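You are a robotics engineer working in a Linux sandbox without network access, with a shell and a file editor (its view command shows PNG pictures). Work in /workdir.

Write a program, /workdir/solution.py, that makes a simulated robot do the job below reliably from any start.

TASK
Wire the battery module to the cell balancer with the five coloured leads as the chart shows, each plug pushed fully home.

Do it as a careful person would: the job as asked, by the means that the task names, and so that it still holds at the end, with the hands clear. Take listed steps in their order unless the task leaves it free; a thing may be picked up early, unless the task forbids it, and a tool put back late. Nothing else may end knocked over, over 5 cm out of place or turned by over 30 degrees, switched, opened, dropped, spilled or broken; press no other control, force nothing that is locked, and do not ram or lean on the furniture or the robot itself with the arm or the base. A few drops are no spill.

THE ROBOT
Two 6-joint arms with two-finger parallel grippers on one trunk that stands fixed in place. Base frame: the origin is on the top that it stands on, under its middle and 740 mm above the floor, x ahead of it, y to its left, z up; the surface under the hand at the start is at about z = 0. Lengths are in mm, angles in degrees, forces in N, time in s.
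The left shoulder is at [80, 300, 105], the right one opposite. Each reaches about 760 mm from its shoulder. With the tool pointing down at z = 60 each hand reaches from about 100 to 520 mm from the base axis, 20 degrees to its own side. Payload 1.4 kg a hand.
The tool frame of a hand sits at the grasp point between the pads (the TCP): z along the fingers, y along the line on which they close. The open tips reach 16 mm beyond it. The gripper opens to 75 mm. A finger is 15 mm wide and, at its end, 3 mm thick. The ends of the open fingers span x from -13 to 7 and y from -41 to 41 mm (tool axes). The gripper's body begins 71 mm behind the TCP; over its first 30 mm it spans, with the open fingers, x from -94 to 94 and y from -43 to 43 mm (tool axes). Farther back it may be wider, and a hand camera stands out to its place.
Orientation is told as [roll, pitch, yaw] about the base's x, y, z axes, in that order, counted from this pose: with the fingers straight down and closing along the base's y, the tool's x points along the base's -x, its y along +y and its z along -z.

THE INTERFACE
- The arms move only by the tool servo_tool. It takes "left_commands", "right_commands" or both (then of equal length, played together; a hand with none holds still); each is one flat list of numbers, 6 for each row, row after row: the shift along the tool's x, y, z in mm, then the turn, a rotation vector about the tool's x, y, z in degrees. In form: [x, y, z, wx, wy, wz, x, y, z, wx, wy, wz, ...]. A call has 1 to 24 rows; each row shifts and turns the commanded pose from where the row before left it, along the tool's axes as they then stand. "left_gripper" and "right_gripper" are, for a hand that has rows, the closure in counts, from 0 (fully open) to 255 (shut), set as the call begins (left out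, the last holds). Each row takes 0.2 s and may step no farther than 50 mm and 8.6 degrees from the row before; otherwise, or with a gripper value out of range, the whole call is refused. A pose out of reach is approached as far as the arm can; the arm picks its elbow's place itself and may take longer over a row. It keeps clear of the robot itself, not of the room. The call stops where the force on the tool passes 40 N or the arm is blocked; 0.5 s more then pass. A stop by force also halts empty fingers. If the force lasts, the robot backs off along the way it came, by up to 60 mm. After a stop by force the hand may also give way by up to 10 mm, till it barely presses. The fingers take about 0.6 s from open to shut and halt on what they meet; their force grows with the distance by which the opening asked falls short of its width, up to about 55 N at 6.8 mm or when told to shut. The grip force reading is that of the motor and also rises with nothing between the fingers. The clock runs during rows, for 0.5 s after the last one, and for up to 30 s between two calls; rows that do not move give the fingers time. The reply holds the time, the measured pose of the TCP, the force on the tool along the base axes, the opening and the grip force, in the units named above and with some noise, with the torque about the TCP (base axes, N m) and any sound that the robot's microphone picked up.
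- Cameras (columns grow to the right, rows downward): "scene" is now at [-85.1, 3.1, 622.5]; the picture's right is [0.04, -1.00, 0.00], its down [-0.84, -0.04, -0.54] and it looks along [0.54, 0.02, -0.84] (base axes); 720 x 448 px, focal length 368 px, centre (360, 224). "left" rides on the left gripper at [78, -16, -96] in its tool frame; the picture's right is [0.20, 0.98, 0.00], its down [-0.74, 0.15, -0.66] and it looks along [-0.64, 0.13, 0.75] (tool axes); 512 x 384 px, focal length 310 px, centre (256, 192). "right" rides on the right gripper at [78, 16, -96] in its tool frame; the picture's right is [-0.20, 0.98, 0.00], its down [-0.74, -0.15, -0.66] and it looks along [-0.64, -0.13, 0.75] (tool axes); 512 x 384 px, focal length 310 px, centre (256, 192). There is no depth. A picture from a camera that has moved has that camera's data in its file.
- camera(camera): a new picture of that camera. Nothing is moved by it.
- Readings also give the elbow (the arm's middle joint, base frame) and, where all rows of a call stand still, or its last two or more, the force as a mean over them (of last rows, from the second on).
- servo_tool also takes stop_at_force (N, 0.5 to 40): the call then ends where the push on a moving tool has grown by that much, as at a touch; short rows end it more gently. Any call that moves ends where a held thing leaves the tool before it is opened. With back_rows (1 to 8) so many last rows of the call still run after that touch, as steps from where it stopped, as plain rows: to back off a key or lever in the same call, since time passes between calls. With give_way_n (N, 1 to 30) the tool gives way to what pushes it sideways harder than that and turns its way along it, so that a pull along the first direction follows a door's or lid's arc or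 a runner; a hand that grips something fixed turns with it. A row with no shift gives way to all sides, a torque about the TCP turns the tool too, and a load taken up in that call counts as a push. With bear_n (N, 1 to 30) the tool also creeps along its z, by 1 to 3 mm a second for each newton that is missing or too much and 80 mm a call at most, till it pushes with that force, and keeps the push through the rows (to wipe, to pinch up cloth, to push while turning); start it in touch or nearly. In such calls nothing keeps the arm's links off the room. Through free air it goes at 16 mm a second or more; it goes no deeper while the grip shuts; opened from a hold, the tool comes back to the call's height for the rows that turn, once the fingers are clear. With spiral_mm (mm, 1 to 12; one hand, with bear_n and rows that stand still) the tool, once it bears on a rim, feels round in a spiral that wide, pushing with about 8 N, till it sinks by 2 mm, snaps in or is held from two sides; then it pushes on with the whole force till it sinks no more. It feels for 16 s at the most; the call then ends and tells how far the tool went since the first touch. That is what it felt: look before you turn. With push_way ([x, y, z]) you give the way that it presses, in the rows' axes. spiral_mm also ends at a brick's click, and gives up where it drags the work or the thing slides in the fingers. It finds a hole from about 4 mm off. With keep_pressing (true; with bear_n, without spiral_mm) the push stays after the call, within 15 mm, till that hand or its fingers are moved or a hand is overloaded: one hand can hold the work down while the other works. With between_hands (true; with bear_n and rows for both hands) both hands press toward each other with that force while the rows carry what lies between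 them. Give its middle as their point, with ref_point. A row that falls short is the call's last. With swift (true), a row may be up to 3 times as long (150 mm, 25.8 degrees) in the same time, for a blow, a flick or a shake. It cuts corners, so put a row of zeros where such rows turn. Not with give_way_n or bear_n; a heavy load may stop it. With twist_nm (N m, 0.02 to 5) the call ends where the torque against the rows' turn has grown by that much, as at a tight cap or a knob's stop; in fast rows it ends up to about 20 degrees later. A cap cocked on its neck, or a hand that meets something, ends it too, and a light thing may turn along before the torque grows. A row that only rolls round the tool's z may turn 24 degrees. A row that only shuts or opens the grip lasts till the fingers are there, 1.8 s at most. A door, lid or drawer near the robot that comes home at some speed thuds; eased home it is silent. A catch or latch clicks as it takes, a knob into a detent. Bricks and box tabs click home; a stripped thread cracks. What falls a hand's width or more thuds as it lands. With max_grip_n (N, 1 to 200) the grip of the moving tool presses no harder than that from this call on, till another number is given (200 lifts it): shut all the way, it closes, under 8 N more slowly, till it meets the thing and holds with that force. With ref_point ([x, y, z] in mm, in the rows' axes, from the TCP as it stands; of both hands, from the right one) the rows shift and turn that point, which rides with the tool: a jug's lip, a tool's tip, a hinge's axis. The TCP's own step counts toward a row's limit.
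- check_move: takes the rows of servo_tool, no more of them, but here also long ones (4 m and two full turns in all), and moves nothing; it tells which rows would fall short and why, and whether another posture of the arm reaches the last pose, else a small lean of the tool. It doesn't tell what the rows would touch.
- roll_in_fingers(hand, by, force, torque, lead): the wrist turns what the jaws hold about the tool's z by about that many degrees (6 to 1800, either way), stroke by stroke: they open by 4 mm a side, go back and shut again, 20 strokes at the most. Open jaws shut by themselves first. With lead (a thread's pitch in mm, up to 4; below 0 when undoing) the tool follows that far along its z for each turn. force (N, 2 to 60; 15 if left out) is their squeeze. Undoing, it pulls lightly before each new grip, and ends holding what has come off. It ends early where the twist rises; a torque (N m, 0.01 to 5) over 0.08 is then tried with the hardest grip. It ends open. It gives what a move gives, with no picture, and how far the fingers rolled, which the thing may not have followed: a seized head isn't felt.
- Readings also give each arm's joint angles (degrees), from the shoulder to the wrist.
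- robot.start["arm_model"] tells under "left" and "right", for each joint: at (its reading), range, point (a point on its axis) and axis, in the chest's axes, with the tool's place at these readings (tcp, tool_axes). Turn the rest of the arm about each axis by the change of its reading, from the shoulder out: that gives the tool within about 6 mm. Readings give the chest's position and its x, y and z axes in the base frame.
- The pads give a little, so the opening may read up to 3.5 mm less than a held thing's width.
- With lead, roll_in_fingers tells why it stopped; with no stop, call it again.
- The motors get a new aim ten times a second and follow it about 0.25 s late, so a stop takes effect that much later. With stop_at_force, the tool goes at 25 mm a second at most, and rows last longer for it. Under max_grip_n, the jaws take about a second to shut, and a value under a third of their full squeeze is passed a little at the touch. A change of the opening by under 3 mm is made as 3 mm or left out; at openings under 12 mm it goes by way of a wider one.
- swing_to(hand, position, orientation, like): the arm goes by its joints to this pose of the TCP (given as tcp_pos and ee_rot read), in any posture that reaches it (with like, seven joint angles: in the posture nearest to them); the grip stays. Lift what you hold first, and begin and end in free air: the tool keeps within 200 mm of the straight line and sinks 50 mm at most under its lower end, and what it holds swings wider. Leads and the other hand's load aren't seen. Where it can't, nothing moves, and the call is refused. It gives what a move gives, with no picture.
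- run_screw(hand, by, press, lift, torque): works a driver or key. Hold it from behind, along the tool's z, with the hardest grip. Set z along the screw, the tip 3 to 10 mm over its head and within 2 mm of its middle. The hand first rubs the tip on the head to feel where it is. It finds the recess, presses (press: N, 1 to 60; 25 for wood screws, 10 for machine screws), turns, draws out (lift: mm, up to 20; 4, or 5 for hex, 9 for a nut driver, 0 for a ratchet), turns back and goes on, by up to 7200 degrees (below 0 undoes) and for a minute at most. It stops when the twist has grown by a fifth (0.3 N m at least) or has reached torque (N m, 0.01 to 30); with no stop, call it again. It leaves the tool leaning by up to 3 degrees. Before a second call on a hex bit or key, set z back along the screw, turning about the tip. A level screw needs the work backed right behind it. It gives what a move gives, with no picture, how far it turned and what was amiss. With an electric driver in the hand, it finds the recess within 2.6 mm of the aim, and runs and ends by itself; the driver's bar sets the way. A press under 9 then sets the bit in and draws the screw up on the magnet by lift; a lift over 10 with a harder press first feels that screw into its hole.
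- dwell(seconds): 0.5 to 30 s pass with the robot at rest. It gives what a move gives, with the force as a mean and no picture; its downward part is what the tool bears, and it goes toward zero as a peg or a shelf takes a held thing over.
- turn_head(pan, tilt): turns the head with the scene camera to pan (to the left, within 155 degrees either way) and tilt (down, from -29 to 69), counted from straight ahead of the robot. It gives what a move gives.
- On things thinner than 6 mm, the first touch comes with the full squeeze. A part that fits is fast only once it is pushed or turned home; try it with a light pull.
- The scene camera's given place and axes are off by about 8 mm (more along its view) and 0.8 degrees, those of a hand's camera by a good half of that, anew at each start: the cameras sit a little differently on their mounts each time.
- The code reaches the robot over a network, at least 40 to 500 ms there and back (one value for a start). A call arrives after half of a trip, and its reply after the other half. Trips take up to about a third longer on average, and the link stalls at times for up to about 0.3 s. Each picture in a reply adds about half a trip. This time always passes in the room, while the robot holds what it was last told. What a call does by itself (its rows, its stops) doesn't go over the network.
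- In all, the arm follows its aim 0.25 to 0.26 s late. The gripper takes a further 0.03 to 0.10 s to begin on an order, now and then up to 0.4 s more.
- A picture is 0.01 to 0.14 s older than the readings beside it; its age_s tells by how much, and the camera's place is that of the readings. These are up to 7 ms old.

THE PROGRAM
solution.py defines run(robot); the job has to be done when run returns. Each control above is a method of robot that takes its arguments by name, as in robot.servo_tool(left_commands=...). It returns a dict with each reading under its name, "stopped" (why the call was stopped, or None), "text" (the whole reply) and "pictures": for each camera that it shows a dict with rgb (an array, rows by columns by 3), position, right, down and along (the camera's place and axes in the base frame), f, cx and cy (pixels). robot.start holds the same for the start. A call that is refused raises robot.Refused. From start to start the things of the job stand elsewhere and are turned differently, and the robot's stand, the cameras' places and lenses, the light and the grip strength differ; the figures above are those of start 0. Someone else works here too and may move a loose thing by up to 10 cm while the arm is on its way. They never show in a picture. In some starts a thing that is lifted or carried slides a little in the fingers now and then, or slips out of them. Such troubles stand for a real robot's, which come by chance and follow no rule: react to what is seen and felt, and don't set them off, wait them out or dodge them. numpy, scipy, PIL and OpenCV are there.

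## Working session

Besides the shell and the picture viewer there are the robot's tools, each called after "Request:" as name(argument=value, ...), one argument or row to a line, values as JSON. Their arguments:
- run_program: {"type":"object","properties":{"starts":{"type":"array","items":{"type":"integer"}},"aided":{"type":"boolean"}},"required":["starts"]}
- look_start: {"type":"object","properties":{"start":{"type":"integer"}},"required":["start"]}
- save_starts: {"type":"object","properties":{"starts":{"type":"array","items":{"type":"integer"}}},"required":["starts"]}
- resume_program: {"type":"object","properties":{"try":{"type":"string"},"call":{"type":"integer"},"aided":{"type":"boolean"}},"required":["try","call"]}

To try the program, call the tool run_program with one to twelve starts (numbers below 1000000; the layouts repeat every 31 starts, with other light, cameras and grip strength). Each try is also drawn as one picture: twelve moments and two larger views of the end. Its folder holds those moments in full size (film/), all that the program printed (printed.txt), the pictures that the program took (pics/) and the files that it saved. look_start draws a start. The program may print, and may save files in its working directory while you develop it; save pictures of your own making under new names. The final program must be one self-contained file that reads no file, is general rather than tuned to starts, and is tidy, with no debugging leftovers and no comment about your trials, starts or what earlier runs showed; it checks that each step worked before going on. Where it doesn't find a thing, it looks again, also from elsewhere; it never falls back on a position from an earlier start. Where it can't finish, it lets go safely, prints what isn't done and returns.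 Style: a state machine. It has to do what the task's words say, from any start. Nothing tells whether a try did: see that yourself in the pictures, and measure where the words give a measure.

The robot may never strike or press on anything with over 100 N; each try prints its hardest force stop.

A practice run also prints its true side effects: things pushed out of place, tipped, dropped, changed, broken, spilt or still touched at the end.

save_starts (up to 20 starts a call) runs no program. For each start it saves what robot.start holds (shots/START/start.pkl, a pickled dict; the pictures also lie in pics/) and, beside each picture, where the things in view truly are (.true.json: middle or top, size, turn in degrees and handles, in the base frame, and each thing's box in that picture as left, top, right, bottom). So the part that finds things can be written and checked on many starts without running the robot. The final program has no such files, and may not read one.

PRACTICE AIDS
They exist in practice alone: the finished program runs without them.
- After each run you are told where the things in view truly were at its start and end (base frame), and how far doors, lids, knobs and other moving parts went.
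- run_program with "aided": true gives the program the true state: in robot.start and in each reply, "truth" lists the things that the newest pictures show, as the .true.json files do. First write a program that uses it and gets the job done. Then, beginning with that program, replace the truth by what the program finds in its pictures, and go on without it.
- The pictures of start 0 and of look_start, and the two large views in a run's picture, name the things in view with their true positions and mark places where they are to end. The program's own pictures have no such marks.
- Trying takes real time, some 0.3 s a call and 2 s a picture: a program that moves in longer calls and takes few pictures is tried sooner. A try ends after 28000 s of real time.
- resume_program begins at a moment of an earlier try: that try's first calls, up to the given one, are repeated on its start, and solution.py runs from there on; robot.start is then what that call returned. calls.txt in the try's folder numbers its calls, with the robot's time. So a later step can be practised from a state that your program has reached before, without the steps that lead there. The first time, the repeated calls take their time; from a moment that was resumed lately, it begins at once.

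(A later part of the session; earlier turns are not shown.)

```bash
cd /workdir && cat src/b_sight.py src/c_world.py
```

```text
# ---------------------------------------------------------------- sight

GAMMA = 2.2
CHART_BEHIND = 265
TABLE_COLOUR = np.array([0.555, 1.0, 0.8], np.float32)
# Hue and strength of the leads in the plane (red, blue) from which the table's colour is taken out.
LEAD_TINTS = {"red": (0.02, 2.2), "yellow": (-0.44, 3.0), "white": (0.49, 3.0), "blue": (1.57, 1.5)}

# Points of an outline, the way along it and out of it, and the colour channel and its outward slope there.
Outline = namedtuple("Outline", "points along outward channel slope")
Sighting = namedtuple("Sighting", "merit frame")


def ramp(values, zero, one):
    return np.clip((values - zero) / (one - zero), 0, 1)


def sample(image, pixels):
    flat = pixels.reshape(-1, 2).astype(np.float32)
    rows = np.resize(flat, (len(flat) // 1024 + 1, 1024, 2))
    return cv2.remap(image, rows, None, cv2.INTER_LINEAR).ravel()[:len(flat)].reshape(pixels.shape[:-1])


def outline_part(points, along, outward, channel, slope):
    count = len(points)
    return Outline(np.asarray(points, float), np.broadcast_to(along, (count, 3)), np.broadcast_to(outward, (count, 3)),
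                   np.full(count, channel), np.full(count, slope))


def joined(parts):
    return Outline(*map(np.concatenate, zip(*parts)))


def ring(centre, radius, count, channel, slope):
    angles = (np.arange(count) + 0.5) * 2 * np.pi / count
    outward = np.outer(np.cos(angles), Y) + np.outer(np.sin(angles), Z)
    return outline_part(centre + radius * outward, np.cross(X, outward), outward, channel, slope)


def selected(outline, mask):
    return Outline(*(field[mask] for field in outline))


def face_outline(box, free_rows):
    shade = 1 if box.light_face else -1
    across, up = np.linspace(-0.47, 0.47, 30) * box.width, np.linspace(0.08, 0.92, 10) * box.face_top
    parts = [outline_part(grid(0, across, FOOT), Y, -Z, "green", 1),
             outline_part(grid(0, across[::2], box.face_top), Y, Z, "light", 1)]
    parts += [outline_part(grid(0, side * box.width / 2, up), Z, side * Y, "light", -shade) for side in (-1, 1)]
    parts += [ring(socket_in_box(row)[:3, 3], DISC_RADIUS, 20, "light", shade) for row in ROWS]
    parts += [ring(socket_in_box(row)[:3, 3], HOLE_RADIUS, 8, "light", 1) for row in free_rows]
    return joined(parts)


def finger_outline(width):
    """The silhouette of the wide open fingers as the hand's camera sees it."""
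    back = np.arange(1.5, 57, 1.5)
    thickness = np.interp(back, FINGER_STATIONS, FINGER_THICKNESS)
    breadth = np.interp(back, FINGER_STATIONS, FINGER_BREADTH)
    parts = []
    for side in (-1, 1):
        inner = np.c_[0 * back, np.full(len(back), side * width / 2), -back]
        for points, outward in ((inner + np.outer(thickness, side * Y), side * Y), ((inner - np.outer(breadth, X))[back < 45], -X),
                                (grid(0, side * (width / 2 + np.array([0.7, 1.1, 1.5])), 0), Z)):
            points = on_finger(points)
            parts.append(outline_part(points, np.gradient(points, axis=0), outward, "light", 1))
    return joined(parts)


def plug_outline(colour, eye):
    """The silhouette of a barrel and its boot as seen from a point in the plug's frame."""
    bearing = np.arctan2(eye[2], eye[1])
    spread = np.arccos(min(1, PLUG_RADIUS / norm(eye[1:])))
    parts = []
    for x in (0, -BARREL):
        rim = ring(x * X, PLUG_RADIUS, 36, colour, -1)
        near_side = rim.outward @ eye > PLUG_RADIUS
        end_seen = eye[0] > 0 if x == 0 else eye[0] < -BARREL
        toward_cable = np.abs(rim.outward @ (0, np.cos(bearing), np.sin(bearing))) > 0.88
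        way = np.tile(X if x == 0 else -X, (36, 1))
        oblique = norm(eye[1:]) > 0.5 * abs(eye[0])
        parts.append(selected(rim._replace(outward=way if oblique else rim.outward),
                              (near_side != end_seen) & ~(toward_cable & ((x < 0) or oblique))))
    for angle in (bearing - spread, bearing + spread):
        outward = np.array([0, np.cos(angle), np.sin(angle)])
        parts.append(outline_part(grid(np.linspace(2 - BARREL, -2, 10), 0, 0) + PLUG_RADIUS * outward, X, outward, colour, -1))
    return joined(parts)


class Belief:
    """Named blocks of numbers with one joint Gaussian spread."""

    def __init__(self):
        self.slots, self.mean, self.cov = {}, np.zeros(0), np.zeros((0, 0))

    def __getitem__(self, name):
        return self.mean[self.slots[name]]

    def reset(self, name, sigma, mean=0):
        if name not in self.slots:
            self.slots[name] = len(self.mean) + np.arange(len(sigma))
            self.mean, self.cov = np.pad(self.mean, (0, len(sigma))), np.pad(self.cov, (0, len(sigma)))
        slot = self.slots[name]
        self.mean[slot], self.cov[slot], self.cov[:, slot] = mean, 0, 0
        self.loosen(name, sigma)

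    def loosen(self, name, sigma):
        self.cov[self.slots[name], self.slots[name]] += np.square(sigma)


class View:
    """One picture, its colour channels, and where its camera stood according to the belief."""

    def __init__(self, picture, blocks, camera, tool=None):
        self.blocks, self.camera, self.tool = blocks, camera, tool
        self.focal, self.centre = picture["f"], np.array([picture["cx"], picture["cy"]]) - 0.5
        rgb = cv2.GaussianBlur(picture["rgb"].astype(np.float32), (0, 0), 0.7)
        table = rgb[(rgb[..., 1] > 1.3 * rgb[..., 0]) & (rgb[..., 1] > 1.05 * rgb[..., 2]) & (rgb[..., 1] > 70)]
        rgb *= TABLE_COLOUR / (np.median(table, 0) if len(table) > 3000 else 135 * TABLE_COLOUR)
        self.linear = rgb ** GAMMA
        r, g, b = np.moveaxis(rgb, -1, 0)
        total = r + g + b + 0.3
        light, green = np.log(total / 3 + 0.08), 4 * (g - 0.7 * r - 0.3 * b) / total
        self.channels = {
            "light": light, "green": green,
            "red": 2 * (r - np.maximum(g, b)) / total,
            "yellow": 2.5 * (np.minimum(r, g) - b) / total,
            "blue": 3 * (b - np.maximum(r, g)) / total,
            "white": np.log(rgb.min(-1) + 0.2),
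            "black": -0.5 * light - green,
        }
        self.free = np.zeros(r.shape, np.uint8)
        self.free[3:-3, 3:-3] = 1

    def likeness(self, name):
        """How much each pixel looks like a surface of that colour, from 0 to 1."""
        channel, zero, one = {"green": ("green", 0.2, 0.4), "white": ("white", -0.1, 0.25),
                              "blue": ("blue", 0, 0.4), "black": ("light", -0.2, -0.5)}[name]
        return ramp(self.channels[channel], zero, one)

    def project(self, points, frame=np.eye(4)):
        local = apply(inv(self.camera()) @ frame, points)
        return np.where(local[..., 2:] > 1, local[..., :2] / np.maximum(local[..., 2:], 1) * self.focal + self.centre, -99)

    def cover(self, points, frame=np.eye(4), margin=3):
        """Mark the convex hull of some points as hiding what lies behind it."""
        local = apply(inv(self.camera()) @ frame, points)
        pixels = self.project(np.asarray(points)[local[:, 2] > 10], frame)
        if len(pixels) > 2:
            hull = cv2.convexHull(np.round(pixels).astype(np.int32))
            cv2.fillConvexPoly(self.free, hull, 0)
            cv2.polylines(self.free, [hull], True, 0, max(1, 2 * margin))

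    def shows(self, points, frame=np.eye(4)):
        return sample(self.free, self.project(points, frame)) > 0

    def trace(self, outline, frame):
        """Where an outline falls in the picture, and its outward normals there."""
        pixels = self.project(outline.points, frame)
        along = self.project(outline.points + 0.3 * outline.along, frame) - pixels
        normals = along[:, ::-1] * (1, -1) / (norm(along, axis=1, keepdims=True) + 1e-9)
        outward = self.project(outline.points + 0.3 * outline.outward, frame) - pixels
        return pixels, normals * np.sign((outward * normals).sum(1, keepdims=True))

    def edges(self, outline, pixels, normals, reach):
        """The offset of the best edge along each normal, and whether there is one."""
        steps = np.arange(-reach - 1, reach + 1.01, 0.5)
        probes = pixels[:, None] + normals[:, None] * steps[:, None]
        values = np.zeros(probes.shape[:2])
        for name in set(outline.channel):
            values[outline.channel == name] = sample(self.channels[name], probes[outline.channel == name])
        slopes, steps = (values[:, 2:] - values[:, :-2]) * outline.slope[:, None], steps[1:-1]
        peak = np.argmax((slopes * np.exp(-0.5 * (steps / reach) ** 2))[:, 1:-1], 1) + 1
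        a, b, c = (slopes[np.arange(len(peak)), peak + k] for k in (-1, 0, 1))
        fine = np.clip(0.25 * (a - c) / np.minimum(a - 2 * b + c, -1e-6), -0.25, 0.25)
        return steps[peak] + fine, (b >= a) & (b >= c) & (b > 0.03)

    def edge_directions(self, names):
        fields = []
        for name in names:
            smooth = cv2.GaussianBlur(self.channels[name], (0, 0), 1.3)
            slope = np.dstack([cv2.Sobel(smooth, -1, 1, 0), cv2.Sobel(smooth, -1, 0, 1)]) / 8
            fields.append(slope / np.sqrt((slope ** 2).sum(-1, keepdims=True) + 0.02 ** 2))
        return np.array(fields)


class Fit:
    """Corrects the belief so that an outline, carried by a believed frame, lies on the edges of a picture."""

    def __init__(self, belief, view, outline, frame, blocks):
        self.belief, self.view, self.outline, self.frame = belief, view, outline, frame
        self.slots = np.concatenate([belief.slots[name] for name in view.blocks + blocks])
        self.prior, self.cov = belief.mean.copy(), belief.cov[np.ix_(self.slots, self.slots)]
        self.hits, self.gain = 0.0, None

    def linearised(self):
        pixels, normals = self.view.trace(self.outline, self.frame())
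        columns = []
        for slot in self.slots:
            self.belief.mean[slot] += 1e-4
            columns.append((self.view.project(self.outline.points, self.frame()) - pixels) / 1e-4)
            self.belief.mean[slot] -= 1e-4
        return pixels, normals, np.stack(columns, -1)

    def step(self, jacobian, misses, weights):
        moved = (self.belief.mean - self.prior)[self.slots]
        weighted = jacobian.T * weights
        self.gain = inv(np.eye(len(self.slots)) + weighted @ jacobian @ self.cov)
        self.information = self.gain @ weighted @ jacobian
        pull = self.gain @ weighted @ (misses + jacobian @ moved)
        self.belief.mean = self.prior + self.belief.cov[:, self.slots] @ pull

    def search(self):
        """Try shifts of the outline, in several shapes that the belief allows, and adopt the best."""
        pixels, normals, jacobian = self.linearised()
        values, vectors = np.linalg.eigh(self.cov)
        root = vectors * np.sqrt(np.maximum(values, 0))
        shift = jacobian.mean(0) @ root
        spread = norm(shift, axis=1)
        if spread.max() < 1.5:
            return
        modes, sizes, _ = np.linalg.svd(((jacobian - jacobian.mean(0)) @ root).reshape(-1, len(root)), full_matrices=False)
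        levels = [np.linspace(-2, 2, min(7, 2 * int(size / len(pixels) ** 0.5 / 1.2) + 1) + 2)[1:-1] * 1.3 * size for size in sizes[:3]]
        du, dv = (np.arange(-int(s * 1.5 + 1), int(s * 1.5 + 2)) * 2 for s in np.minimum(spread, 22))
        penalty = 0.012 * ((du / spread[0]) ** 2 + (dv[:, None] / spread[1]) ** 2)
        names, channel = np.unique(self.outline.channel, return_inverse=True)
        fields = self.view.edge_directions(names)
        best, found = -np.inf, pixels
        for amounts in itertools.product(*levels):
            shape = pixels + (modes[:, :3] @ amounts).reshape(-1, 2)
            u, v = np.round(shape).astype(int).T
            met = fields[channel[:, None, None], np.clip(v[:, None, None] + dv[:, None], 0, fields.shape[1] - 1),
                         np.clip(u[:, None, None] + du, 0, fields.shape[2] - 1)]
            score = np.einsum("nvuk,nk->vu", met, normals * self.outline.slope[:, None]) / len(shape) - penalty
            if score.max() > best:
                row, column = np.unravel_index(score.argmax(), score.shape)
                best, found = score.max(), shape + (du[column], dv[row])
        for _ in range(2):
            self.step(jacobian.reshape(-1, len(root)), (found - pixels).ravel(), np.full(pixels.size, 5 / len(pixels)))
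            pixels, normals, jacobian = self.linearised()

    def run(self, least_hits):
        """Fit, and keep the result if at least that share of the outline has met an edge."""
        if len(self.outline.points) < 10:
            return False
        self.search()
        for reach in (4, 3, 2, 1.5, 1.5):
            pixels, normals, jacobian = self.linearised()
            misses, found = self.view.edges(self.outline, pixels, normals, reach)
            weights = found / (1 + (3 * misses / reach) ** 2) * min(4, 150 / len(pixels))
            self.step(np.einsum("nk,nkj->nj", normals, jacobian), misses, weights)
        self.hits = np.mean(found & (np.abs(misses) < 0.8))
        if self.hits < least_hits:
            self.belief.mean = self.prior
            return False
        across = self.belief.cov[:, self.slots]
        cov = self.belief.cov - across @ self.information @ across.T
        self.belief.cov = (cov + cov.T) / 2
        return True


def search_box(view, box):
    """Roughly where a box stands, from the colours of its face, its top and the table before it."""
    across = np.linspace(-0.45, 0.45, 8) * box.width
    parts = [(grid(0, across, np.array([0.12, 0.85]) * box.face_top), "white" if box.light_face else "black", 1),
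             (grid((15, 110), across, box.top), "blue" if box.light_face else "white", 1),
             (grid(0, (-0.58 * box.width, 0.58 * box.width), np.linspace(10, 90, 4)), "white" if box.light_face else "black", -0.4),
             (grid((15, 60, 110), (-0.58 * box.width, 0.58 * box.width), box.top), "blue" if box.light_face else "white", -0.4),
             (grid(-10, across, 0), "green", 1)]
    maps = {name: cv2.blur(view.likeness(name), (3, 3)) for _, name, _ in parts}
    places = grid(np.arange(240, 660, 8), np.arange(-400, 400, 8), 0)
    best = (-np.inf, None)
    for heading in radians(np.arange(-66, 67, 6)):
        score = sum(weight * sample(maps[name], view.project(places[:, None] + points @ turn(heading * Z).T)).mean(1)
                    for points, name, weight in parts)
        if score.max() > best[0]:
            best = (score.max(), (*places[score.argmax(), :2], heading))
    return best[1] if best[0] > 1.5 else None


class TopView:
    """A part of the table as one picture shows it, drawn from straight above."""
    CELL = 2

    def __init__(self, view, boxes, low, high):
        self.view = view
        self.axes = [np.arange(a, b, self.CELL) for a, b in zip(low, high)]
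        self.points = grid(*self.axes, PLUG_RADIUS).reshape(len(self.axes[0]), -1, 3)
        self.pixels = view.project(self.points)
        self.seen = view.shows(self.points)
        for name, frame in boxes.items():
            self.seen &= ~hidden_by_box(BOXES[name], frame, view.camera()[:3, 3], self.points, 2)
        self.table = sample(view.likeness("green"), self.pixels) * self.seen

    def layer(self, colour):
        """The share of each cell that a lead of that colour covers."""
        r, g, b = (sample(np.ascontiguousarray(self.view.linear[..., k]), self.pixels) for k in range(3))
        tint = r - g * TABLE_COLOUR[0] ** GAMMA + 1j * (b - g * TABLE_COLOUR[2] ** GAMMA)
        if colour == "black":
            around = cv2.medianBlur(np.clip(np.where(self.seen, g, 1) * 128, 1, 255).astype(np.uint8), 19) / 128
            return ramp(g / around, 0.9, 0.3).astype(np.float32) * ramp(np.abs(tint), 0.5, 0.25) * self.seen
        hue, strength = LEAD_TINTS[colour]
        tolerance = 0.6 if colour == "blue" else 0.22
        return (ramp(np.abs(tint), 0.15, strength) * ramp(np.abs(np.angle(tint) - hue), 1.3 * tolerance, 0.7 * tolerance) * self.seen).astype(np.float32)

    def read(self, layer, points):
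        return sample(layer, ((points[..., :2] - self.points[0, 0, :2]) / self.CELL)[..., ::-1])

    def clutter(self, points):
        return 1 - self.read(self.table, points).mean()

    def plugs(self, colour):
        """The plugs of one colour, best first: each a short thick bar with a cable at one end."""
        layer = self.layer(colour)
        offsets = grid(*[np.arange(-12, 13) * self.CELL] * 2).reshape(25, 25, 2)
        headings, scores = radians(np.arange(0, 180, 7.5)), []
        for heading in headings:
            along, aside = np.moveaxis(np.abs(offsets @ turn(heading * Z)[:2, :2]), -1, 0)
            barrel = ramp(along, 15, 13) * ramp(aside, 6, 4)
            border = ramp(along, 23, 21) * ramp(aside, 15, 13) * np.where(along < 17, ramp(aside, 8, 10), ramp(aside, 4, 6))
            scores.append(cv2.filter2D(layer, -1, barrel / barrel.sum() - 1.3 * border / border.sum()))
        best, which = np.max(scores, 0), np.argmax(scores, 0)
        best *= cv2.blur(self.table, (17, 17)) > 0.3
        found = []
        while best.max() > 0.55 and len(found) < 4:
            cell = np.unravel_index(best.argmax(), best.shape)
            middle, heading = self.points[cell], headings[which[cell]]
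            (ahead, _), (behind, way) = sorted((self.cable_behind(layer, middle, h), h) for h in (heading, heading - np.pi))
            merit = best[cell] + 0.5 * min(behind - ahead, 0.4) - 0.2
            if behind > 0.15 and merit > 0.5:
                found.append(Sighting(merit, upright(*middle[:2], way, PLUG_RADIUS) @ pose(BARREL / 2 * X)))
            along, aside = np.moveaxis(np.abs((self.points - middle) @ turn(heading * Z))[..., :2], -1, 0)
            best[(along < 30) & (aside < 10)] = 0
        return sorted(found, key=lambda sighting: -sighting.merit)

    def trace(self, colour, plug, length=150, step=10):
        """Frames on the cable behind a plug, one for each step for as long as it can be followed."""
        layer, place, heading = self.layer(colour), apply(plug, -(BARREL + BOOT) * X), heading_of(plug)
        frames = []
        for _ in range(length // step):
            headings = heading + np.linspace(-0.5, 0.5, 11)
            ways = np.c_[np.cos(headings), np.sin(headings), 0 * headings]
            cover = self.read(layer, place - np.linspace(0.5, 2, 7)[:, None, None] * step * ways).mean(0)
            best = np.argmax(cover - 0.05 * np.abs(headings - heading))
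            place, heading = place - step * ways[best], headings[best]
            if cover[best] < 0.08 and self.read(self.seen.astype(np.float32), place[None])[0] > 0.5:
                break
            frames.append(upright(*place[:2], heading, PLUG_RADIUS))
        return frames

    def cable_behind(self, layer, middle, heading):
        radii, angles = np.arange(18, 56, 3), heading + np.pi + np.linspace(-0.4, 0.4, 15)
        fan = middle[:2] + radii[:, None, None] * np.c_[np.cos(angles), np.sin(angles)]
        hidden = 1 - self.read(self.seen.astype(np.float32), fan)
        return np.maximum(self.read(layer, fan), 0.25 * hidden).max(1).mean()


def read_chart(view, balancer):
    """The row of each colour on the chart behind the boxes, from the top; None if its bars can't be made out."""
    plane = grid(CHART_BEHIND, np.arange(-300, 500, 2), np.arange(400, 40, -1)).reshape(400, 360, 3)
    channels = {colour: view.channels[colour] for colour in ("yellow", "blue", "red")}
    channels["black"] = -0.5 * view.channels["light"] - 2 * np.maximum(np.max(list(channels.values()), 0), 0)

    def bars(channel, pixels):
        strength = sample(channel, pixels)
        above_ground = strength[:, 12:-12] - np.maximum(strength[:, :-24], strength[:, 24:])
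        return cv2.erode(cv2.blur(above_ground, (3, 5)), np.ones((45, 1)))

    slanted = [view.project(plane + slope * (plane[..., 1:2] - 100) * Z, balancer) for slope in np.linspace(-0.2, 0.2, 9)]
    pixels = max(slanted, key=lambda pixels: sum(bars(channels[colour], pixels).max() for colour in ("yellow", "blue", "red")))
    column = bars(channels["yellow"], pixels).max(1).argmax()
    near = slice(max(column - 25, 0), column + 25)
    profiles = {colour: bars(channel, pixels)[near].max(0) for colour, channel in channels.items()}
    top = min(profile.argmax() for profile in profiles.values())
    pitch = np.diff(sorted(profile.argmax() for profile in profiles.values())).min()
    places = {colour: (profile.argmax() - top) / max(pitch, 1) for colour, profile in profiles.items()}
    faint = min(map(max, profiles.values())) < 0.15 or profiles["black"].max() < 0.3
    uneven = pitch < 20 or any(abs(place - round(place)) > 0.4 or place > 4.5 for place in places.values())
    if faint or uneven or pixels[column, 0, 1] < 0:
        return None
    rows = {colour: round(place) for colour, place in places.items()}
    borders = np.median(np.abs(np.diff(sample(view.channels["light"], pixels)[near], axis=1)), 0)[12:]
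    free = [row for row in range(max(rows.values()) - 4, 5) if row not in rows.values()]
    rows["white"] = max(free, key=lambda row: borders[np.abs(np.arange(len(borders)) - top - row * pitch) < 8].sum())
    return {colour: row - min(rows.values()) for colour, row in rows.items()}


class World:
    """What is known about the cameras, the true places of the hands, the boxes and the plug at hand."""
    PLUG_LYING = (8, 6, 1.2, 0, 0.05, 0.15)
    PLUG_HELD = (2.0, 0.3, 1.3, 0, 0.03, 0.012)

    def __init__(self, robot):
        self.robot, self.belief = robot, Belief()
        self.chains = {hand: Chain(robot.start, hand) for hand in HANDS}
        self.readings = robot.start
        self.mounts = {hand: inv(self.read_pose(hand)) @ self.given_pose(robot.start["pictures"][hand]) for hand in HANDS}
        self.last_seen_from = {hand: self.joints(hand) for hand in HANDS}
        self.belief.reset("scene eye", [7, 7, 12] + [0.014] * 3)
        for hand in HANDS:
            self.belief.reset(hand + " joints", radians([1.5, 1.2, 1.2, 2, 2, 2]))
            self.belief.reset(hand + " eye", [4, 4, 5] + [0.007] * 3)
        self.seated = {name: set() for name in BOXES}
        self.plug_colour, self.plug_base, self.holder = None, np.eye(4), None

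    @staticmethod
    def given_pose(picture):
        axes = np.transpose([picture[key] for key in ("right", "down", "along")])
        return pose(picture["position"], Rotation.from_matrix(axes).as_matrix())

    def read_pose(self, hand):
        attitude = Rotation.from_euler("xyz", self.readings[hand + "_ee_rot"], degrees=True).as_matrix()
        return pose(self.readings[hand + "_tcp_pos"], attitude @ tool_attitude(0))

    def joints(self, hand, tool=None):
        rough = radians(self.readings[hand + "_joint angles"])[Chain.JOINTS]
        fine = self.chains[hand].solve(self.read_pose(hand) if tool is None else tool, rough, -0.1)
        return rough if fine is None else fine

    def tool(self, hand, q=None):
        """The true pose of a tool at these joint readings, or at the present ones."""
        return self.chains[hand].forward((self.joints(hand) if q is None else q) + self.belief[hand + " joints"])

    def width(self, hand):
        return self.readings[hand + "_width"]

    def box(self, name):
        return upright(*self.belief[name])

    def boxes(self):
        return {name: self.box(name) for name in BOXES if name in self.belief.slots}

    def socket(self, name, row):
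        return self.box(name) @ socket_in_box(row)

    def plug(self):
        """The plug at hand: in the base frame while it lies, in the tool frame while it is held."""
        return self.plug_base @ nudge(self.belief["plug"])

    def expect_plug(self, colour, frame, holder=None):
        self.plug_colour, self.plug_base, self.holder = colour, frame, holder
        self.belief.reset("plug", self.PLUG_HELD if holder else self.PLUG_LYING)

    def scene_view(self, picture=None):
        picture = picture or self.robot.camera(camera="scene")["pictures"]["scene"]
        given, belief = self.given_pose(picture), self.belief
        belief.reset("sway", [1.5] * 3 + [0.002] * 3)
        view = View(picture, ["scene eye", "sway"], lambda: given @ nudge(belief["scene eye"] + belief["sway"]))
        for hand in HANDS:
            self.cover_arm(view, hand)
        self.cover_fixtures(view)
        return view

    def cover_arm(self, view, hand):
        q = self.joints(hand) + self.belief[hand + " joints"]
        tool, points, _ = self.chains[hand].links(q)
        corners = grid(*[(-42, 42)] * 3)
        for a, b in itertools.pairwise(points):
            view.cover(np.vstack([a + corners, b + corners]))
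        view.cover(hand_points(hand, self.width(hand)), tool)

    def hand_view(self, hand):
        picture = self.robot.camera(camera=hand)["pictures"][hand]
        belief, mount = self.belief, self.mounts[hand]
        q = self.joints(hand, self.given_pose(picture) @ inv(mount))
        belief.loosen(hand + " joints", 0.006 * np.sqrt(np.abs(q - self.last_seen_from[hand]) + 0.01))
        self.last_seen_from[hand] = q
        belief.reset("sway", [0.15] * 3 + [0.0007] * 3)

        def tool():
            return self.tool(hand, q)

        view = View(picture, [hand + " joints", hand + " eye", "sway"],
                    lambda: tool() @ mount @ nudge(belief[hand + " eye"] + belief["sway"]), tool)
        for side in (-1, 1):
            points = finger_points(self.width(hand), side)
            view.cover(points[:5].reshape(-1, 3), tool())
            view.cover(points[4:].reshape(-1, 3), tool())
        view.cover(body_points(), tool())
        self.cover_arm(view, HANDS[1 - HANDS.index(hand)])
        self.cover_fixtures(view)
        if self.holder == hand:
            self.fit_held_plug(view)
            view.cover(plug_points(), tool() @ self.plug(), 1)
        return view

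    def fit_fingers(self, hand):
        """Find how a camera sits on its mount from the open fingers in its picture."""
        view, fingers = self.hand_view(hand), finger_outline(self.width(hand))
        return Fit(self.belief, view, fingers, view.tool, []).run(0.55)

    def seated_plugs(self):
        return [self.socket(name, row) for name, rows in self.seated.items() for row in rows]

    def cover_fixtures(self, view):
        for plate, place in PLATES:
            view.cover(grid(*np.transpose(box_bounds(plate))), upright(*place, 0), 6)
        for frame in self.seated_plugs():
            view.cover(plug_points(0), frame, 1)

    def fit_box(self, view, name):
        frame, eye = self.box(name), view.camera()[:3, 3]
        outline = face_outline(BOXES[name], set(ROWS) - self.seated[name])
        visible = view.shows(outline.points, frame) & (apply(inv(frame), eye)[0] < -0.3 * norm(eye - frame[:3, 3]))
        for other, place in self.boxes().items():
            if other != name:
                visible &= ~hidden_by_box(BOXES[other], place, eye, apply(frame, outline.points), 1)
        return visible.sum() >= 50 and Fit(self.belief, view, selected(outline, visible), lambda: self.box(name), [name]).run(0.45)

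    def find_box(self, view, name):
        """Follow a box where it is believed to be, else search the whole picture for it."""
        if name in self.belief.slots and self.fit_box(view, name):
            return True
        place = search_box(view, BOXES[name])
        if place is None:
            return False
        self.belief.reset(name, (8, 8, 0.06), place)
        return self.fit_box(view, name)

    def fit_lying_plug(self, view):
        outline = plug_outline(self.plug_colour, apply(inv(self.plug()), view.camera()[:3, 3]))
        return Fit(self.belief, view, selected(outline, view.shows(outline.points, self.plug())), self.plug, ["plug"]).run(0.4)

    def fit_held_plug(self, view):
        def frame():
            return view.tool() @ self.plug()

        outline = plug_outline(self.plug_colour, apply(inv(frame()), view.camera()[:3, 3]))
        _, normals = view.trace(outline, frame())
        return Fit(self.belief, view, selected(outline, np.abs(normals[:, 1]) > 0.6), frame, ["plug"]).run(0.45)
```

```bash
cd /workdir && cat src/e_job.py; cat dev/hook.py
```

```text
# ---------------------------------------------------------------- job

PITCH, STEEP_PITCH, FLAT_PITCH = radians([45, 10, 55])
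PICK_WIDTH, RELEASE_WIDTH, DRAW_WIDTH, HELD_WIDTH = 23, 19, 32, 10.8
CARRY_HEIGHT, STANDOFF = 75, 22
PICK_LEANS, PUSH_LEANS = radians([0, 6, -6, 12, -12]), radians([0, 15, -15, 30, -30, 42, -42])
HELD = inv(grip_on_plug(PITCH)) @ pose(-2 * Z)
ENOUGH_FORCE = 32
# Poses from which to look at a lying plug: the tool's pitch in degrees, and how far back and up from the grip.
GLANCES = ((25, 25, 60), (25, 50, 70), (35, 30, 55), (25, 25, 100), (44, 35, 45), (25, 25, 130), (35, 0, 110))
# Places from which to look over the table: the hand, and the box and the distance to the left of its middle.
LOOKOUTS = (("right", "balancer", -170), ("left", "module", 170), ("right", "balancer", 40), ("left", "module", -40))
# Aims for the pin, aside and up from the middle of the hole.
ENTRY_TRIALS = ((0, 0.3), (0, 0), (0, -2), (2.5, 0), (-2.5, 0), (0, 2.5))
# Pushes along the socket, aside and up.
PUSHES = ((15, 0, 0), (20, 0, 0), (24, 0, 0), (27, 0, 0), (30, 0, 0), (32, 0, 0), (5, 0, 0), (31, 0, -3), (31, 3, 0), (31, -3, 0), (31, 0, 3))

# Plugging: take the plug that lies at `place` with this grip, and push it into a box with the hand leaning.
Plugging = namedtuple("Plugging", "cost colour place hand grip glance box lean")
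# Drawing: take hold of a lead at `place` and lay that part of it down at `goal`.
Drawing = namedtuple("Drawing", "cost colour place hand grip goal")


class Planner:
    """Works out which plug to take next, with which hand and how."""

    def __init__(self, world, arms, rows):
        self.world, self.arms, self.rows = world, arms, rows
        self.failures, self.phantoms = [], []

    def open_boxes(self, colour):
        return [name for name in BOXES if self.rows[colour] not in self.world.seated[name]]

    def socket(self, colour, box):
        return self.world.socket(box, self.rows[colour])

    def penalty(self, hand, place):
        return sum(200 + 200 * (failed.hand == hand) for failed in self.failures if distance(failed.place, place) < 20)

    def best_plugs(self, colour, sightings):
        """The likeliest loose plugs of a colour among sightings from several pictures, with their top views."""
        kept = []
        for sighting, top in sorted(sightings, key=lambda pair: -pair[0].merit):
            others = [frame for frame, _ in kept] + [place for name, place in self.phantoms if name == colour]
            if all(distance(sighting.frame, frame) > 22 for frame in others):
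                kept.append((sighting.frame, top))
        return kept[:len(self.open_boxes(colour))]

    def ways_to_push(self, arm, socket, held=HELD):
        """The leans in which a hand can plug this socket, each with its force; a leaning wrist can push harder."""
        for lean in PUSH_LEANS:
            postures = [arm.reaches(shifted(socket @ pose(-back * X) @ rolled(lean) @ inv(held), rise * Z), RELEASE_WIDTH, 4)
                        for back, rise in ((0, 0), (PIN + STANDOFF, 0), (PIN + STANDOFF, CARRY_HEIGHT - SOCKET_HEIGHT))]
            if all(q is not None for q in postures):
                yield arm.strength(postures[0], socket[:3, 0], held[:3, 3]), lean

    def easiest_push(self, arm, socket):
        return min(((15 * max(ENOUGH_FORCE - force, 0) + 40 * abs(lean), lean) for force, lean in self.ways_to_push(arm, socket)),
                   default=None)

    @staticmethod
    def way_to_take(arm, plug):
        """A grip on a lying plug and a posture from which to look at it first, or None."""
        grips = (grip_on_plug(PITCH, lean, PICK_WIDTH) for lean in PICK_LEANS)
        grip = next((grip for grip in grips if arm.reaches(plug @ grip, PICK_WIDTH) is not None), None)
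        for pitch, back, rise in GLANCES if grip is not None else ():
            glance = arm.reaches(shifted(plug @ pose(-back * X) @ grip_on_plug(radians(pitch)), rise * Z), PICK_WIDTH, 10)
            if glance is not None:
                return grip, glance
        return None

    def next_task(self, colour, plugs):
        """The best thing to do with a lead: to plug an end of it in or, if an end lies badly, to draw that one clear."""
        boxes, frames = self.open_boxes(colour), [frame for frame, _ in plugs]
        pushes = {(hand, box): push for hand, box in itertools.product(HANDS, boxes)
                  if (push := self.easiest_push(self.arms[hand], self.socket(colour, box)))}
        tasks = []
        for plug, top in plugs:
            found = list(self.pluggings(colour, plug, frames, pushes))
            if not found or min(task.cost for task in found) > 2000:
                drawing = min(self.drawings(colour, plug, top, pushes), key=lambda task: task.cost, default=None)
                if drawing and drawing.cost < 2000:
                    return drawing
            tasks += found
        return min(tasks, key=lambda task: task.cost, default=None)

    def pluggings(self, colour, plug, plugs, pushes):
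        for hand, arm in self.arms.items():
            way = self.way_to_take(arm, plug)
            for box in [box for box in BOXES if way and (hand, box) in pushes]:
                socket, (effort, lean) = self.socket(colour, box), pushes[hand, box]
                leftmost = apply(inv(socket), plug[:3, 3])[1] >= max(apply(inv(socket), other[:3, 3])[1] for other in plugs)
                crossed = len(plugs) == 2 and leftmost != (box == "module")
                cost = (effort + distance(plug, socket) + 500 * crossed - 0.05 * arm.side * (plug[1, 3] + socket[1, 3])
                        + 2 * self.penalty(hand, plug))
                yield Plugging(cost, colour, plug, hand, *way, box, lean)

    def open_places(self, colour, plug, top, pushes):
        """Places before the boxes where a plug could be laid down and taken up again, the best first."""
        balancer = self.world.box("balancer")
        anchors = [self.socket(colour, box) for box in BOXES if box not in self.open_boxes(colour)]
        aside = apply(inv(balancer), plug[:3, 3])[1]
        places = [balancer @ upright(-back, np.clip(aside, -190, 400) + shift, heading, PLUG_RADIUS)
                  for back in (50, 90, 130) for shift in range(-160, 161, 40) for heading in radians([0, 30, -30])]

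        def cost(place):
            turned = norm(turn_of(place[:3, :3].T @ plug[:3, :3]))
            return distance(place, plug) + 60 * turned + 500 * top.clutter(apply(place, grid(range(-60, 20, 5), range(-20, 21, 5), 0)))

        for place in sorted(places, key=cost):
            slack = all(distance(anchor @ pose(-BARREL * X), place @ pose(-BARREL * X)) < LEAD_SPAN - 50 for anchor in anchors)
            if slack and distance(place, plug) > 45 and any(self.way_to_take(self.arms[hand], place) for hand in {hand for hand, _ in pushes}):
                yield place

    def drawings(self, colour, plug, top, pushes):
        """Ways to move a plug to an open place, by its barrel or by its cable, with the fingers nearly upright."""
        holds = [plug] + [frame @ pose(-GRIP_PLACE * X) for frame in top.trace(colour, plug)[1::2]]
        grips = [upright(GRIP_PLACE, 0, flip) @ pose(-GRIP_PLACE * X) @ grip_on_plug(pitch)
                 for pitch in (STEEP_PITCH, 3 * STEEP_PITCH) for flip in (0, np.pi)]
        places = list(itertools.islice(self.open_places(colour, plug, top, pushes), 3))
        for (hand, arm), (number, hold), grip in itertools.product(self.arms.items(), enumerate(holds), grips):
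            q = arm.reaches(hold @ grip, DRAW_WIDTH, 12)
            for rank, place in enumerate(places if q is not None else []):
                goal = place @ inv(plug) @ hold
                end = arm.reaches(goal @ grip, DRAW_WIDTH, 12)
                if end is not None and np.abs(end - q).max() < radians(170):
                    crowd = top.clutter(apply(hold, grid(GRIP_PLACE + np.arange(-12, 13, 4), (-18, -14, -10, 10, 14, 18), 0)))
                    cost = 25 * number + 40 * rank + 600 * crowd + 30 * norm(end - q) + 3 * self.penalty(hand, hold)
                    yield Drawing(cost - 0.2 * arm.side * hold[1, 3], colour, hold, hand, grip, goal)
                    break


class Job:
    """The state machine. Each state does one step, checks it, and returns the next state."""
    MOST_SETBACKS = 25

    def __init__(self, robot):
        self.robot, self.world = robot, World(robot)
        self.arms = {hand: Arm(self.world, hand) for hand in HANDS}
        self.planner, self.task, self.setbacks, self.regrips = None, None, 0, set()

    def run(self):
        state = self.clear_view
        while state:
            try:
                state = state()
            except (Setback, self.robot.Refused) as trouble:
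                print(f"{state.__name__}: {trouble}")
                self.setbacks += 1
                state = self.recover if self.setbacks < self.MOST_SETBACKS else None
        self.report()

    @property
    def arm(self):
        return self.arms[self.task.hand]

    def socket(self):
        return self.planner.socket(self.task.colour, self.task.box)

    def report(self):
        missing = [f"{colour} lead to the {name}" for colour in COLOURS
                   for name in (self.planner.open_boxes(colour) if self.planner else BOXES)]
        print("Not done: " + ", ".join(missing) if missing else "All ten plugs are home.")

    def turn_head(self, pan, tilt):
        self.world.readings = self.robot.turn_head(pan=pan, tilt=tilt)

    def look(self, hand):
        """A picture from a hand, and the boxes that could be fitted in it."""
        view = self.world.hand_view(hand)
        return view, [name for name in BOXES if self.world.fit_box(view, name)]

    # ---- getting ready

    def clear_view(self):
        for hand, arm in self.arms.items():
            x, y, _ = arm.tool()[:3, 3]
            raised = arm.solve(pose((x - 60, y, 165), tool_attitude(radians(25))))
            arm.follow(arm.path([raised, arm.parked()]))
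            self.world.fit_fingers(hand)
        return self.study_bench

    def study_bench(self):
        for pan, tilt in ((0, 38), (-15, 34), (15, 42), (0, 28)):
            self.turn_head(pan, tilt)
            view = self.world.scene_view()
            if all([self.world.find_box(view, name) for name in ("balancer", "module")]):
                rows = read_chart(view, self.world.box("balancer"))
                if rows:
                    self.planner = Planner(self.world, self.arms, rows)
                    self.turn_head(0, 57)
                    return self.calibrate_hands
        print("The boxes or the chart could not be made out.")
        return None

    def calibrate_hands(self):
        for (hand, arm), name in zip(self.arms.items(), BOXES):
            q = arm.solve(self.world.box(name) @ pose((-110, 0, 100), tool_attitude(radians(35))))
            if q is not None:
                arm.travel(q, PICK_WIDTH)
                self.look(hand)
                arm.travel(arm.parked())
        return self.survey

    # ---- choosing the next plug

    def views_of_table(self):
        """Top views of the table: from the head, then from the hands, then from the head turned aside."""
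        world = self.world
        view = world.scene_view()
        world.fit_box(view, "balancer")
        if not world.find_box(view, "module"):
            raise Setback("the module isn't in sight")
        yield TopView(view, world.boxes(), (60, -560), (700, 560))
        for hand, name, aside in LOOKOUTS:
            arm, spot = self.arms[hand], world.box(name) @ pose((-40, aside, 0))
            q = arm.reaches(spot @ pose((-120, 0, 170), tool_attitude(0)), PICK_WIDTH, 15)
            if q is not None:
                arm.travel(q, PICK_WIDTH)
                view, _ = self.look(hand)
                top = TopView(view, world.boxes(), spot[:2, 3] - 200, spot[:2, 3] + 200)
                arm.travel(arm.parked())
                yield top
        for pan in (35, -35):
            self.turn_head(pan, 57)
            view = world.scene_view()
            self.turn_head(0, 57)
            yield TopView(view, world.boxes(), (0, -700), (750, 700))

    def survey(self):
        planner, self.task = self.planner, None
        colours = sorted(filter(planner.open_boxes, COLOURS), key=lambda colour: len(planner.open_boxes(colour)))
        if not colours:
            return None
        sightings = {colour: [] for colour in colours}
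        for top in self.views_of_table():
            for colour in colours:
                sightings[colour] += [(sighting, top) for sighting in top.plugs(colour)]
            plugs = planner.best_plugs(colours[0], sightings[colours[0]])
            if len(plugs) == len(planner.open_boxes(colours[0])):
                break
        for colour in colours:
            self.task = planner.next_task(colour, planner.best_plugs(colour, sightings[colour]))
            if self.task:
                return self.approach if isinstance(self.task, Plugging) else self.draw_clear
        planner.phantoms.clear()
        raise Setback("no plug can be taken")

    def draw_clear(self):
        arm, task = self.arm, self.task
        start, end = task.place @ task.grip, task.goal @ task.grip
        arm.travel(arm.near(shifted(start, 45 * Z), arm.solve(start)), DRAW_WIDTH)
        arm.settle(shifted(start, 18 * Z), 3)
        arm.move(shifted(start, -5 * Z), free=False)
        arm.grip(SHUT)
        for q in arm.line(arm.near(shifted(start, 18 * Z)), arm.solve(shifted(end, 18 * Z)))[::2]:
            arm.follow([q], free=False)
            if distance(arm.tool(), arm.tool(q)) > 18:
                raise Setback("the lead is caught")
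        arm.move(shifted(end, 2 * Z), free=False)
        self.planner.failures.append(task)
        return self.withdraw

    # ---- taking it

    def approach(self):
        arm, world, task = self.arm, self.world, self.task
        arm.travel(task.glance, PICK_WIDTH)
        view, _ = self.look(arm.hand)
        top = TopView(view, world.boxes(), task.place[:2, 3] - 110, task.place[:2, 3] + 110)
        near = [sighting.frame for sighting in top.plugs(task.colour)
                if np.all(np.abs(apply(inv(task.place), sighting.frame[:3, 3])) < (32, 20, 1)) and sighting.frame[:3, 0] @ task.place[:3, 0] > 0.8]
        if not near:
            self.planner.phantoms.append((task.colour, task.place))
            raise Setback("the plug isn't where it was seen")
        world.expect_plug(task.colour, near[0])
        if not world.fit_lying_plug(view):
            raise Setback("the plug's outline isn't clear")
        return self.grasp

    def grasp(self):
        arm, world = self.arm, self.world

        def at_plug(rise):
            plug = world.plug()
            return shifted(upright(*plug[:2, 3], heading_of(plug), PLUG_RADIUS) @ self.task.grip, rise * Z)

        arm.settle(at_plug(22), 3)
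        world.fit_lying_plug(world.hand_view(arm.hand))
        arm.settle(at_plug(12), 2)
        arm.move(at_plug(-4), free=False)
        self.close_on_plug(HELD)
        return self.carry

    def close_on_plug(self, held):
        self.arm.grip(SHUT)
        self.check_hold()
        self.world.expect_plug(self.task.colour, held, self.arm.hand)

    def check_hold(self):
        if abs(self.arm.width() - HELD_WIDTH) > 1.2:
            raise Setback("the fingers don't have the barrel")

    def carry(self):
        arm, world = self.arm, self.world
        plug = arm.tool() @ world.plug()
        drawn_back = shifted(arm.tool(), -12 * plug[:3, 0] + 25 * Z)
        arm.move(drawn_back, arm.raised(drawn_back, CARRY_HEIGHT - PLUG_RADIUS - 25))
        above = arm.solve(self.tool_at(-STANDOFF, 0, CARRY_HEIGHT - SOCKET_HEIGHT))
        if above is None:
            raise Setback("the socket is out of reach")
        arm.travel(above)
        self.look_at_socket()
        return self.enter

    # ---- plugging it in

    def tool_at(self, depth, aside=0.0, up=0.0):
        """The tool's pose with the pin's tip this deep in the socket."""
        return self.socket() @ pose((depth - PIN, aside, up)) @ rolled(self.task.lean) @ inv(self.world.plug())

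    def tip(self):
        """The pin's tip in the socket's frame."""
        return apply(inv(self.socket()) @ self.arm.tool() @ self.world.plug(), PIN * X)

    def push(self, depth, force, aside=0.0, up=0.0):
        return self.arm.push(self.tool_at(depth, aside, up), self.socket()[:3, :3] @ force, self.world.plug()[:3, 3])

    def look_at_socket(self):
        self.check_hold()
        self.world.belief.loosen("plug", (0.5, 0, 0.3, 0, 0.01, 0.003))
        if self.task.box not in self.look(self.arm.hand)[1]:
            raise Setback("the socket isn't where it was seen")

    def enter(self):
        arm = self.arm
        for aside, up in ENTRY_TRIALS:
            for depth in (-STANDOFF, -12):
                arm.move(self.tool_at(depth, aside, up))
                self.look_at_socket()
            for depth in (-7, -4, -2):
                arm.move(self.tool_at(depth, aside, up))
                if depth > -7 and norm(self.tip()[1:] - (aside, up)) < 1.2:
                    break
            arm.heard_snap = False
            for depth in (3, 7, 10):
                arm.move(self.tool_at(depth, aside, up), free=False)
            self.push(10, (4, 0, 0), aside, up)
            before = self.tip()[0]
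            self.push(14, (10, 0, 0), aside, up)
            if arm.heard_snap or self.tip()[0] > min(before + 3.3, 14.5):
                return self.push_home
            arm.relax()
            arm.move(self.tool_at(-8, *self.tip()[1:]), free=False)
        raise Setback("the pin didn't find the hole")

    def push_home(self):
        arm = self.arm
        for force in PUSHES:
            if arm.heard_snap or not self.push(PIN + 3, force):
                break
        arm.relax()
        if self.task.box == "module":
            self.world.belief.loosen("module", (1.5, 1, 0.012))
        if not arm.heard_snap:
            raise Setback("the plug didn't snap home")
        self.world.seated[self.task.box].add(self.planner.rows[self.task.colour])
        return self.let_go

    def let_go(self):
        arm = self.arm
        arm.relax()
        arm.grip(closure_for(RELEASE_WIDTH))
        self.world.holder = None
        inward, _, up = (self.socket() @ rolled(self.task.lean))[:3, :3].T
        off = shifted(arm.tool(), 20 * up - 6 * inward)
        arm.move(off, arm.raised(shifted(off, -20 * inward), 45))
        arm.travel(arm.parked())
        return self.survey

    # ---- getting out of trouble

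    def recover(self):
        if not self.task:
            return self.survey
        self.planner.failures.append(self.task)
        self.arm.relax()
        if self.world.holder and self.arm.width() > 3:
            self.world.holder, holder = None, self.world.holder
            return self.set_down
        self.world.holder = None
        return self.withdraw

    def set_down(self):
        arm, task = self.arm, self.task
        spot = task.place @ task.grip
        arm.move(shifted(arm.tool(), -25 * self.world.box("balancer")[:3, 0]), free=False)
        arm.travel(arm.solve(shifted(spot, 40 * Z)))
        arm.move(shifted(spot, 3 * Z))
        return self.withdraw

    def withdraw(self):
        arm = self.arm
        arm.grip(closure_for(PICK_WIDTH))
        if arm.tool()[2, 3] < 90:
            arm.move(arm.raised(arm.tool(), 95 - arm.tool()[2, 3]))
        arm.travel(arm.parked())
        return self.survey


def run(robot):
    Job(robot).run()


# ================= dev hook =================
import builtins, pickle, time, traceback, os
np.set_printoptions(suppress=True, linewidth=200, precision=1)
OUT = open(os.environ.get('OUTF', 'out.txt'), 'w')
def print(*a): builtins.print(*a, file=OUT, flush=True)
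class Rec:
    def __init__(s, robot):
        s.r, s.start, s.Refused, s.log, s.truth = robot, robot.start, robot.Refused, [('start', {}, robot.start)], robot.start.get('truth')
        s.module = None
    def __getattr__(s, name):
        def call(**k):
            r = getattr(s.r, name)(**k); s.log.append((name, k, r)); s.truth = r.get('truth') or s.truth
            for t in s.truth or []:
                if 'module' in t['name']:
                    m = (*t['centre'][:2], t['yaw'])
                    if s.module and m != s.module: print('      !! module moved', s.module, m) if norm(np.subtract(m, s.module)) > 2.5 else None
                    s.module = m
            if r.get('stopped'): print('      !! stop', r['stopped'][:110])
            if 'out of reach' in r['text']: print('      !!', [l for l in r['text'].splitlines() if 'out of reach' in l][0][40:200])
            if r.get('heard'): print('      heard', r['heard'])
            return r
        return call
    def save(s):
        out = []
        for n, k, r in s.log:
            r = dict(r); r['pictures'] = {c: dict(p, rgb=cv2.imencode('.png', np.asarray(p['rgb']))[1]) for c, p in (r.get('pictures') or {}).items()}
            out.append((n, k, r))
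        pickle.dump(out, open('log.pkl', 'wb')); pickle.dump(REC, open('rec.pkl', 'wb'))
JOB = None; REC = []; STATE = ['']; BAL = []
def brief(F): return f"({F[0,3]:.0f} {F[1,3]:.0f} {F[2,3]:.0f} h{np.degrees(heading_of(F)):.0f})"
def true_box(name):
    if name == 'module':
        m = JOB.robot.module
        return m and upright(m[0], m[1], radians(m[2] + 90)) @ pose(-67.5 * X)
    if not BAL:
        b = JOB.world.belief['balancer']
        BAL.append(upright(min((419.5, 369.5), key=lambda v: abs(v - b[0])), round((b[1] + 38) / 50) * 50 - 38, 0) if abs(b[2]) < .2 else JOB.world.box('balancer'))
    return BAL[0]
def true_plug(colour, near):
    T = [t for t in (JOB.robot.truth or []) if t['name'] == colour + ' banana plug']
    if not T: return None
    t = min(T, key=lambda t: norm(np.array(t['centre']) - near[:3, 3]))
    return upright(*t['centre'][:2], radians(t['yaw'] + 90), t['centre'][2]) @ pose(rotation=turn(radians(t['tilt'] - 90) * Y)) @ pose((9.5, 0, 0))
def note(kind, **more):
    j = JOB; w = j.world
    if not isinstance(j.task, Plugging): return ''
    F = j.arm.tool() @ w.plug() if w.holder else w.plug()
    S = j.socket(); bel = inv(S) @ F; G = true_plug(j.task.colour, F); B = true_box(j.task.box) if G is not None else None
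    tru = None if B is None else inv(B @ socket_in_box(j.planner.rows[j.task.colour])) @ G
    REC.append(dict(kind=kind, state=STATE[0], call=len(j.robot.log) - 1, hand=j.task.hand, colour=j.task.colour, box=j.task.box, lean=j.task.lean, q=j.arm.joints(), aim=j.arm.aim.copy(),
                    way=j.arm.way.copy(), off=w.belief[j.task.hand + ' joints'].copy(), plug=w.plug(), bel=bel, tru=tru, held=bool(w.holder), **more))
    tip = apply(bel, PIN * X)
    if tru is None: return f"tip {tip}"
    if not w.holder: return f"err {(inv(tru) @ bel)[:3, 3]} {np.degrees(heading_of(inv(tru) @ bel)):.1f}"
    return f"tip {tip} true {apply(tru, PIN * X)} p{np.degrees(-tru[2, 0]):.0f} h{np.degrees(heading_of(tru)):.0f}"
def wrap(cls, name, after):
    f = getattr(cls, name)
    def g(s, *a, **k):
        r = f(s, *a, **k); after(s, r, *a, **k); return r
    g.__name__ = name; setattr(cls, name, g)
def state(name):
    f = getattr(Job, name)
    def g(s):
        print(f"[{len(s.robot.log)-1}] t={s.world.readings['time']} {name}"); STATE[0] = name
        r = f(s)
        if name == 'survey' and s.task:
            t = s.task; print('  == TASK', t.colour, brief(t.place), t.hand, *((t.box, 'lean', round(np.degrees(t.lean))) if isinstance(t, Plugging) else ('DRAW to', brief(t.goal))), 'cost', round(t.cost))
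        if name in ('approach', 'grasp', 'carry', 'push_home'): print('    ', note(name), 'w', s.arm.width(), s.world.belief['plug'][:3], np.degrees(s.world.belief['plug'][4:]))
        if name == 'calibrate_hands': true_box('balancer'); print('    ', *[brief(b) for b in s.world.boxes().values()], *[np.degrees(s.world.belief[h + ' joints']) for h in HANDS], *[s.world.belief[h + ' eye'][:3] for h in HANDS])
        return r
    g.__name__ = name; setattr(Job, name, g)
for n in 'clear_view study_bench calibrate_hands survey approach grasp carry enter push_home let_go recover set_down inspect draw_clear withdraw regrip give_up'.split():
    if hasattr(Job, n): state(n)
FITS = []
_fit = Fit.run
def fit_run(s, least):
    F0 = inv(s.view.camera()) @ s.frame(); r = _fit(s, least); d = inv(F0) @ inv(s.view.camera()) @ s.frame()
    what = [n for n, sl in s.belief.slots.items() if sl[0] in s.slots and n not in s.view.blocks] or ['fingers']
    print(f"      fit[{len(JOB.robot.log)-1}] {what[0]} n={len(s.outline.points)} hits={s.hits:.2f} {'ok' if r else 'REJ'} d={d[:3,3]} {np.degrees(turn_of(d[:3,:3]))}")
    if os.environ.get('FITS'): FITS.append((len(JOB.robot.log) - 1, what[0], s.view.project(s.outline.points, s.frame()), r, s.view))
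    return r
Fit.run = fit_run
MOVES = []
def after_follow(s, r, path, closure=None, load=0.0, free=True):
    e = s.tool()[:3, 3] - s.tool(path[-1])[:3, 3]
    print(f"      move n={len(path)} at {s.tool()[:3,3]} err {e}", note('move', goal=path[-1], free=free) if STATE[0] == 'enter' else '')
wrap(Arm, 'follow', after_follow)
wrap(Job, 'push', lambda s, r, d, f, *a: print(f"      push {f} {note('push', force=f)} F {s.world.readings[s.task.hand+'_contact_force']} bend {np.degrees(s.arm.aim-s.arm.joints())[3:5]}"))
wrap(Job, 'look_at_socket', lambda s, r: print('      looked', note('look')))
wrap(World, 'fit_lying_plug', lambda s, r, v: print('      lying', note('lying')))
wrap(TopView, 'plugs', lambda s, r, c: print('      plugs', c, ' '.join(f"{x.merit:.2f}{brief(x.frame)}" for x in r)))
def run(robot):
    global JOB
    rec = Rec(robot); JOB = Job(rec); t0 = time.process_time()
    if 'LIMIT' in globals(): LIMIT(JOB)
    try: JOB.run()
    except Exception: print(traceback.format_exc())
    finally:
        print('END t', JOB.world.readings['time'], 'cpu', round(time.process_time() - t0), 'setbacks', JOB.setbacks)
        builtins.print('seated', sum(map(len, JOB.world.seated.values())), 'setbacks', JOB.setbacks)
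        if not os.environ.get('OUTF'): rec.save()
```

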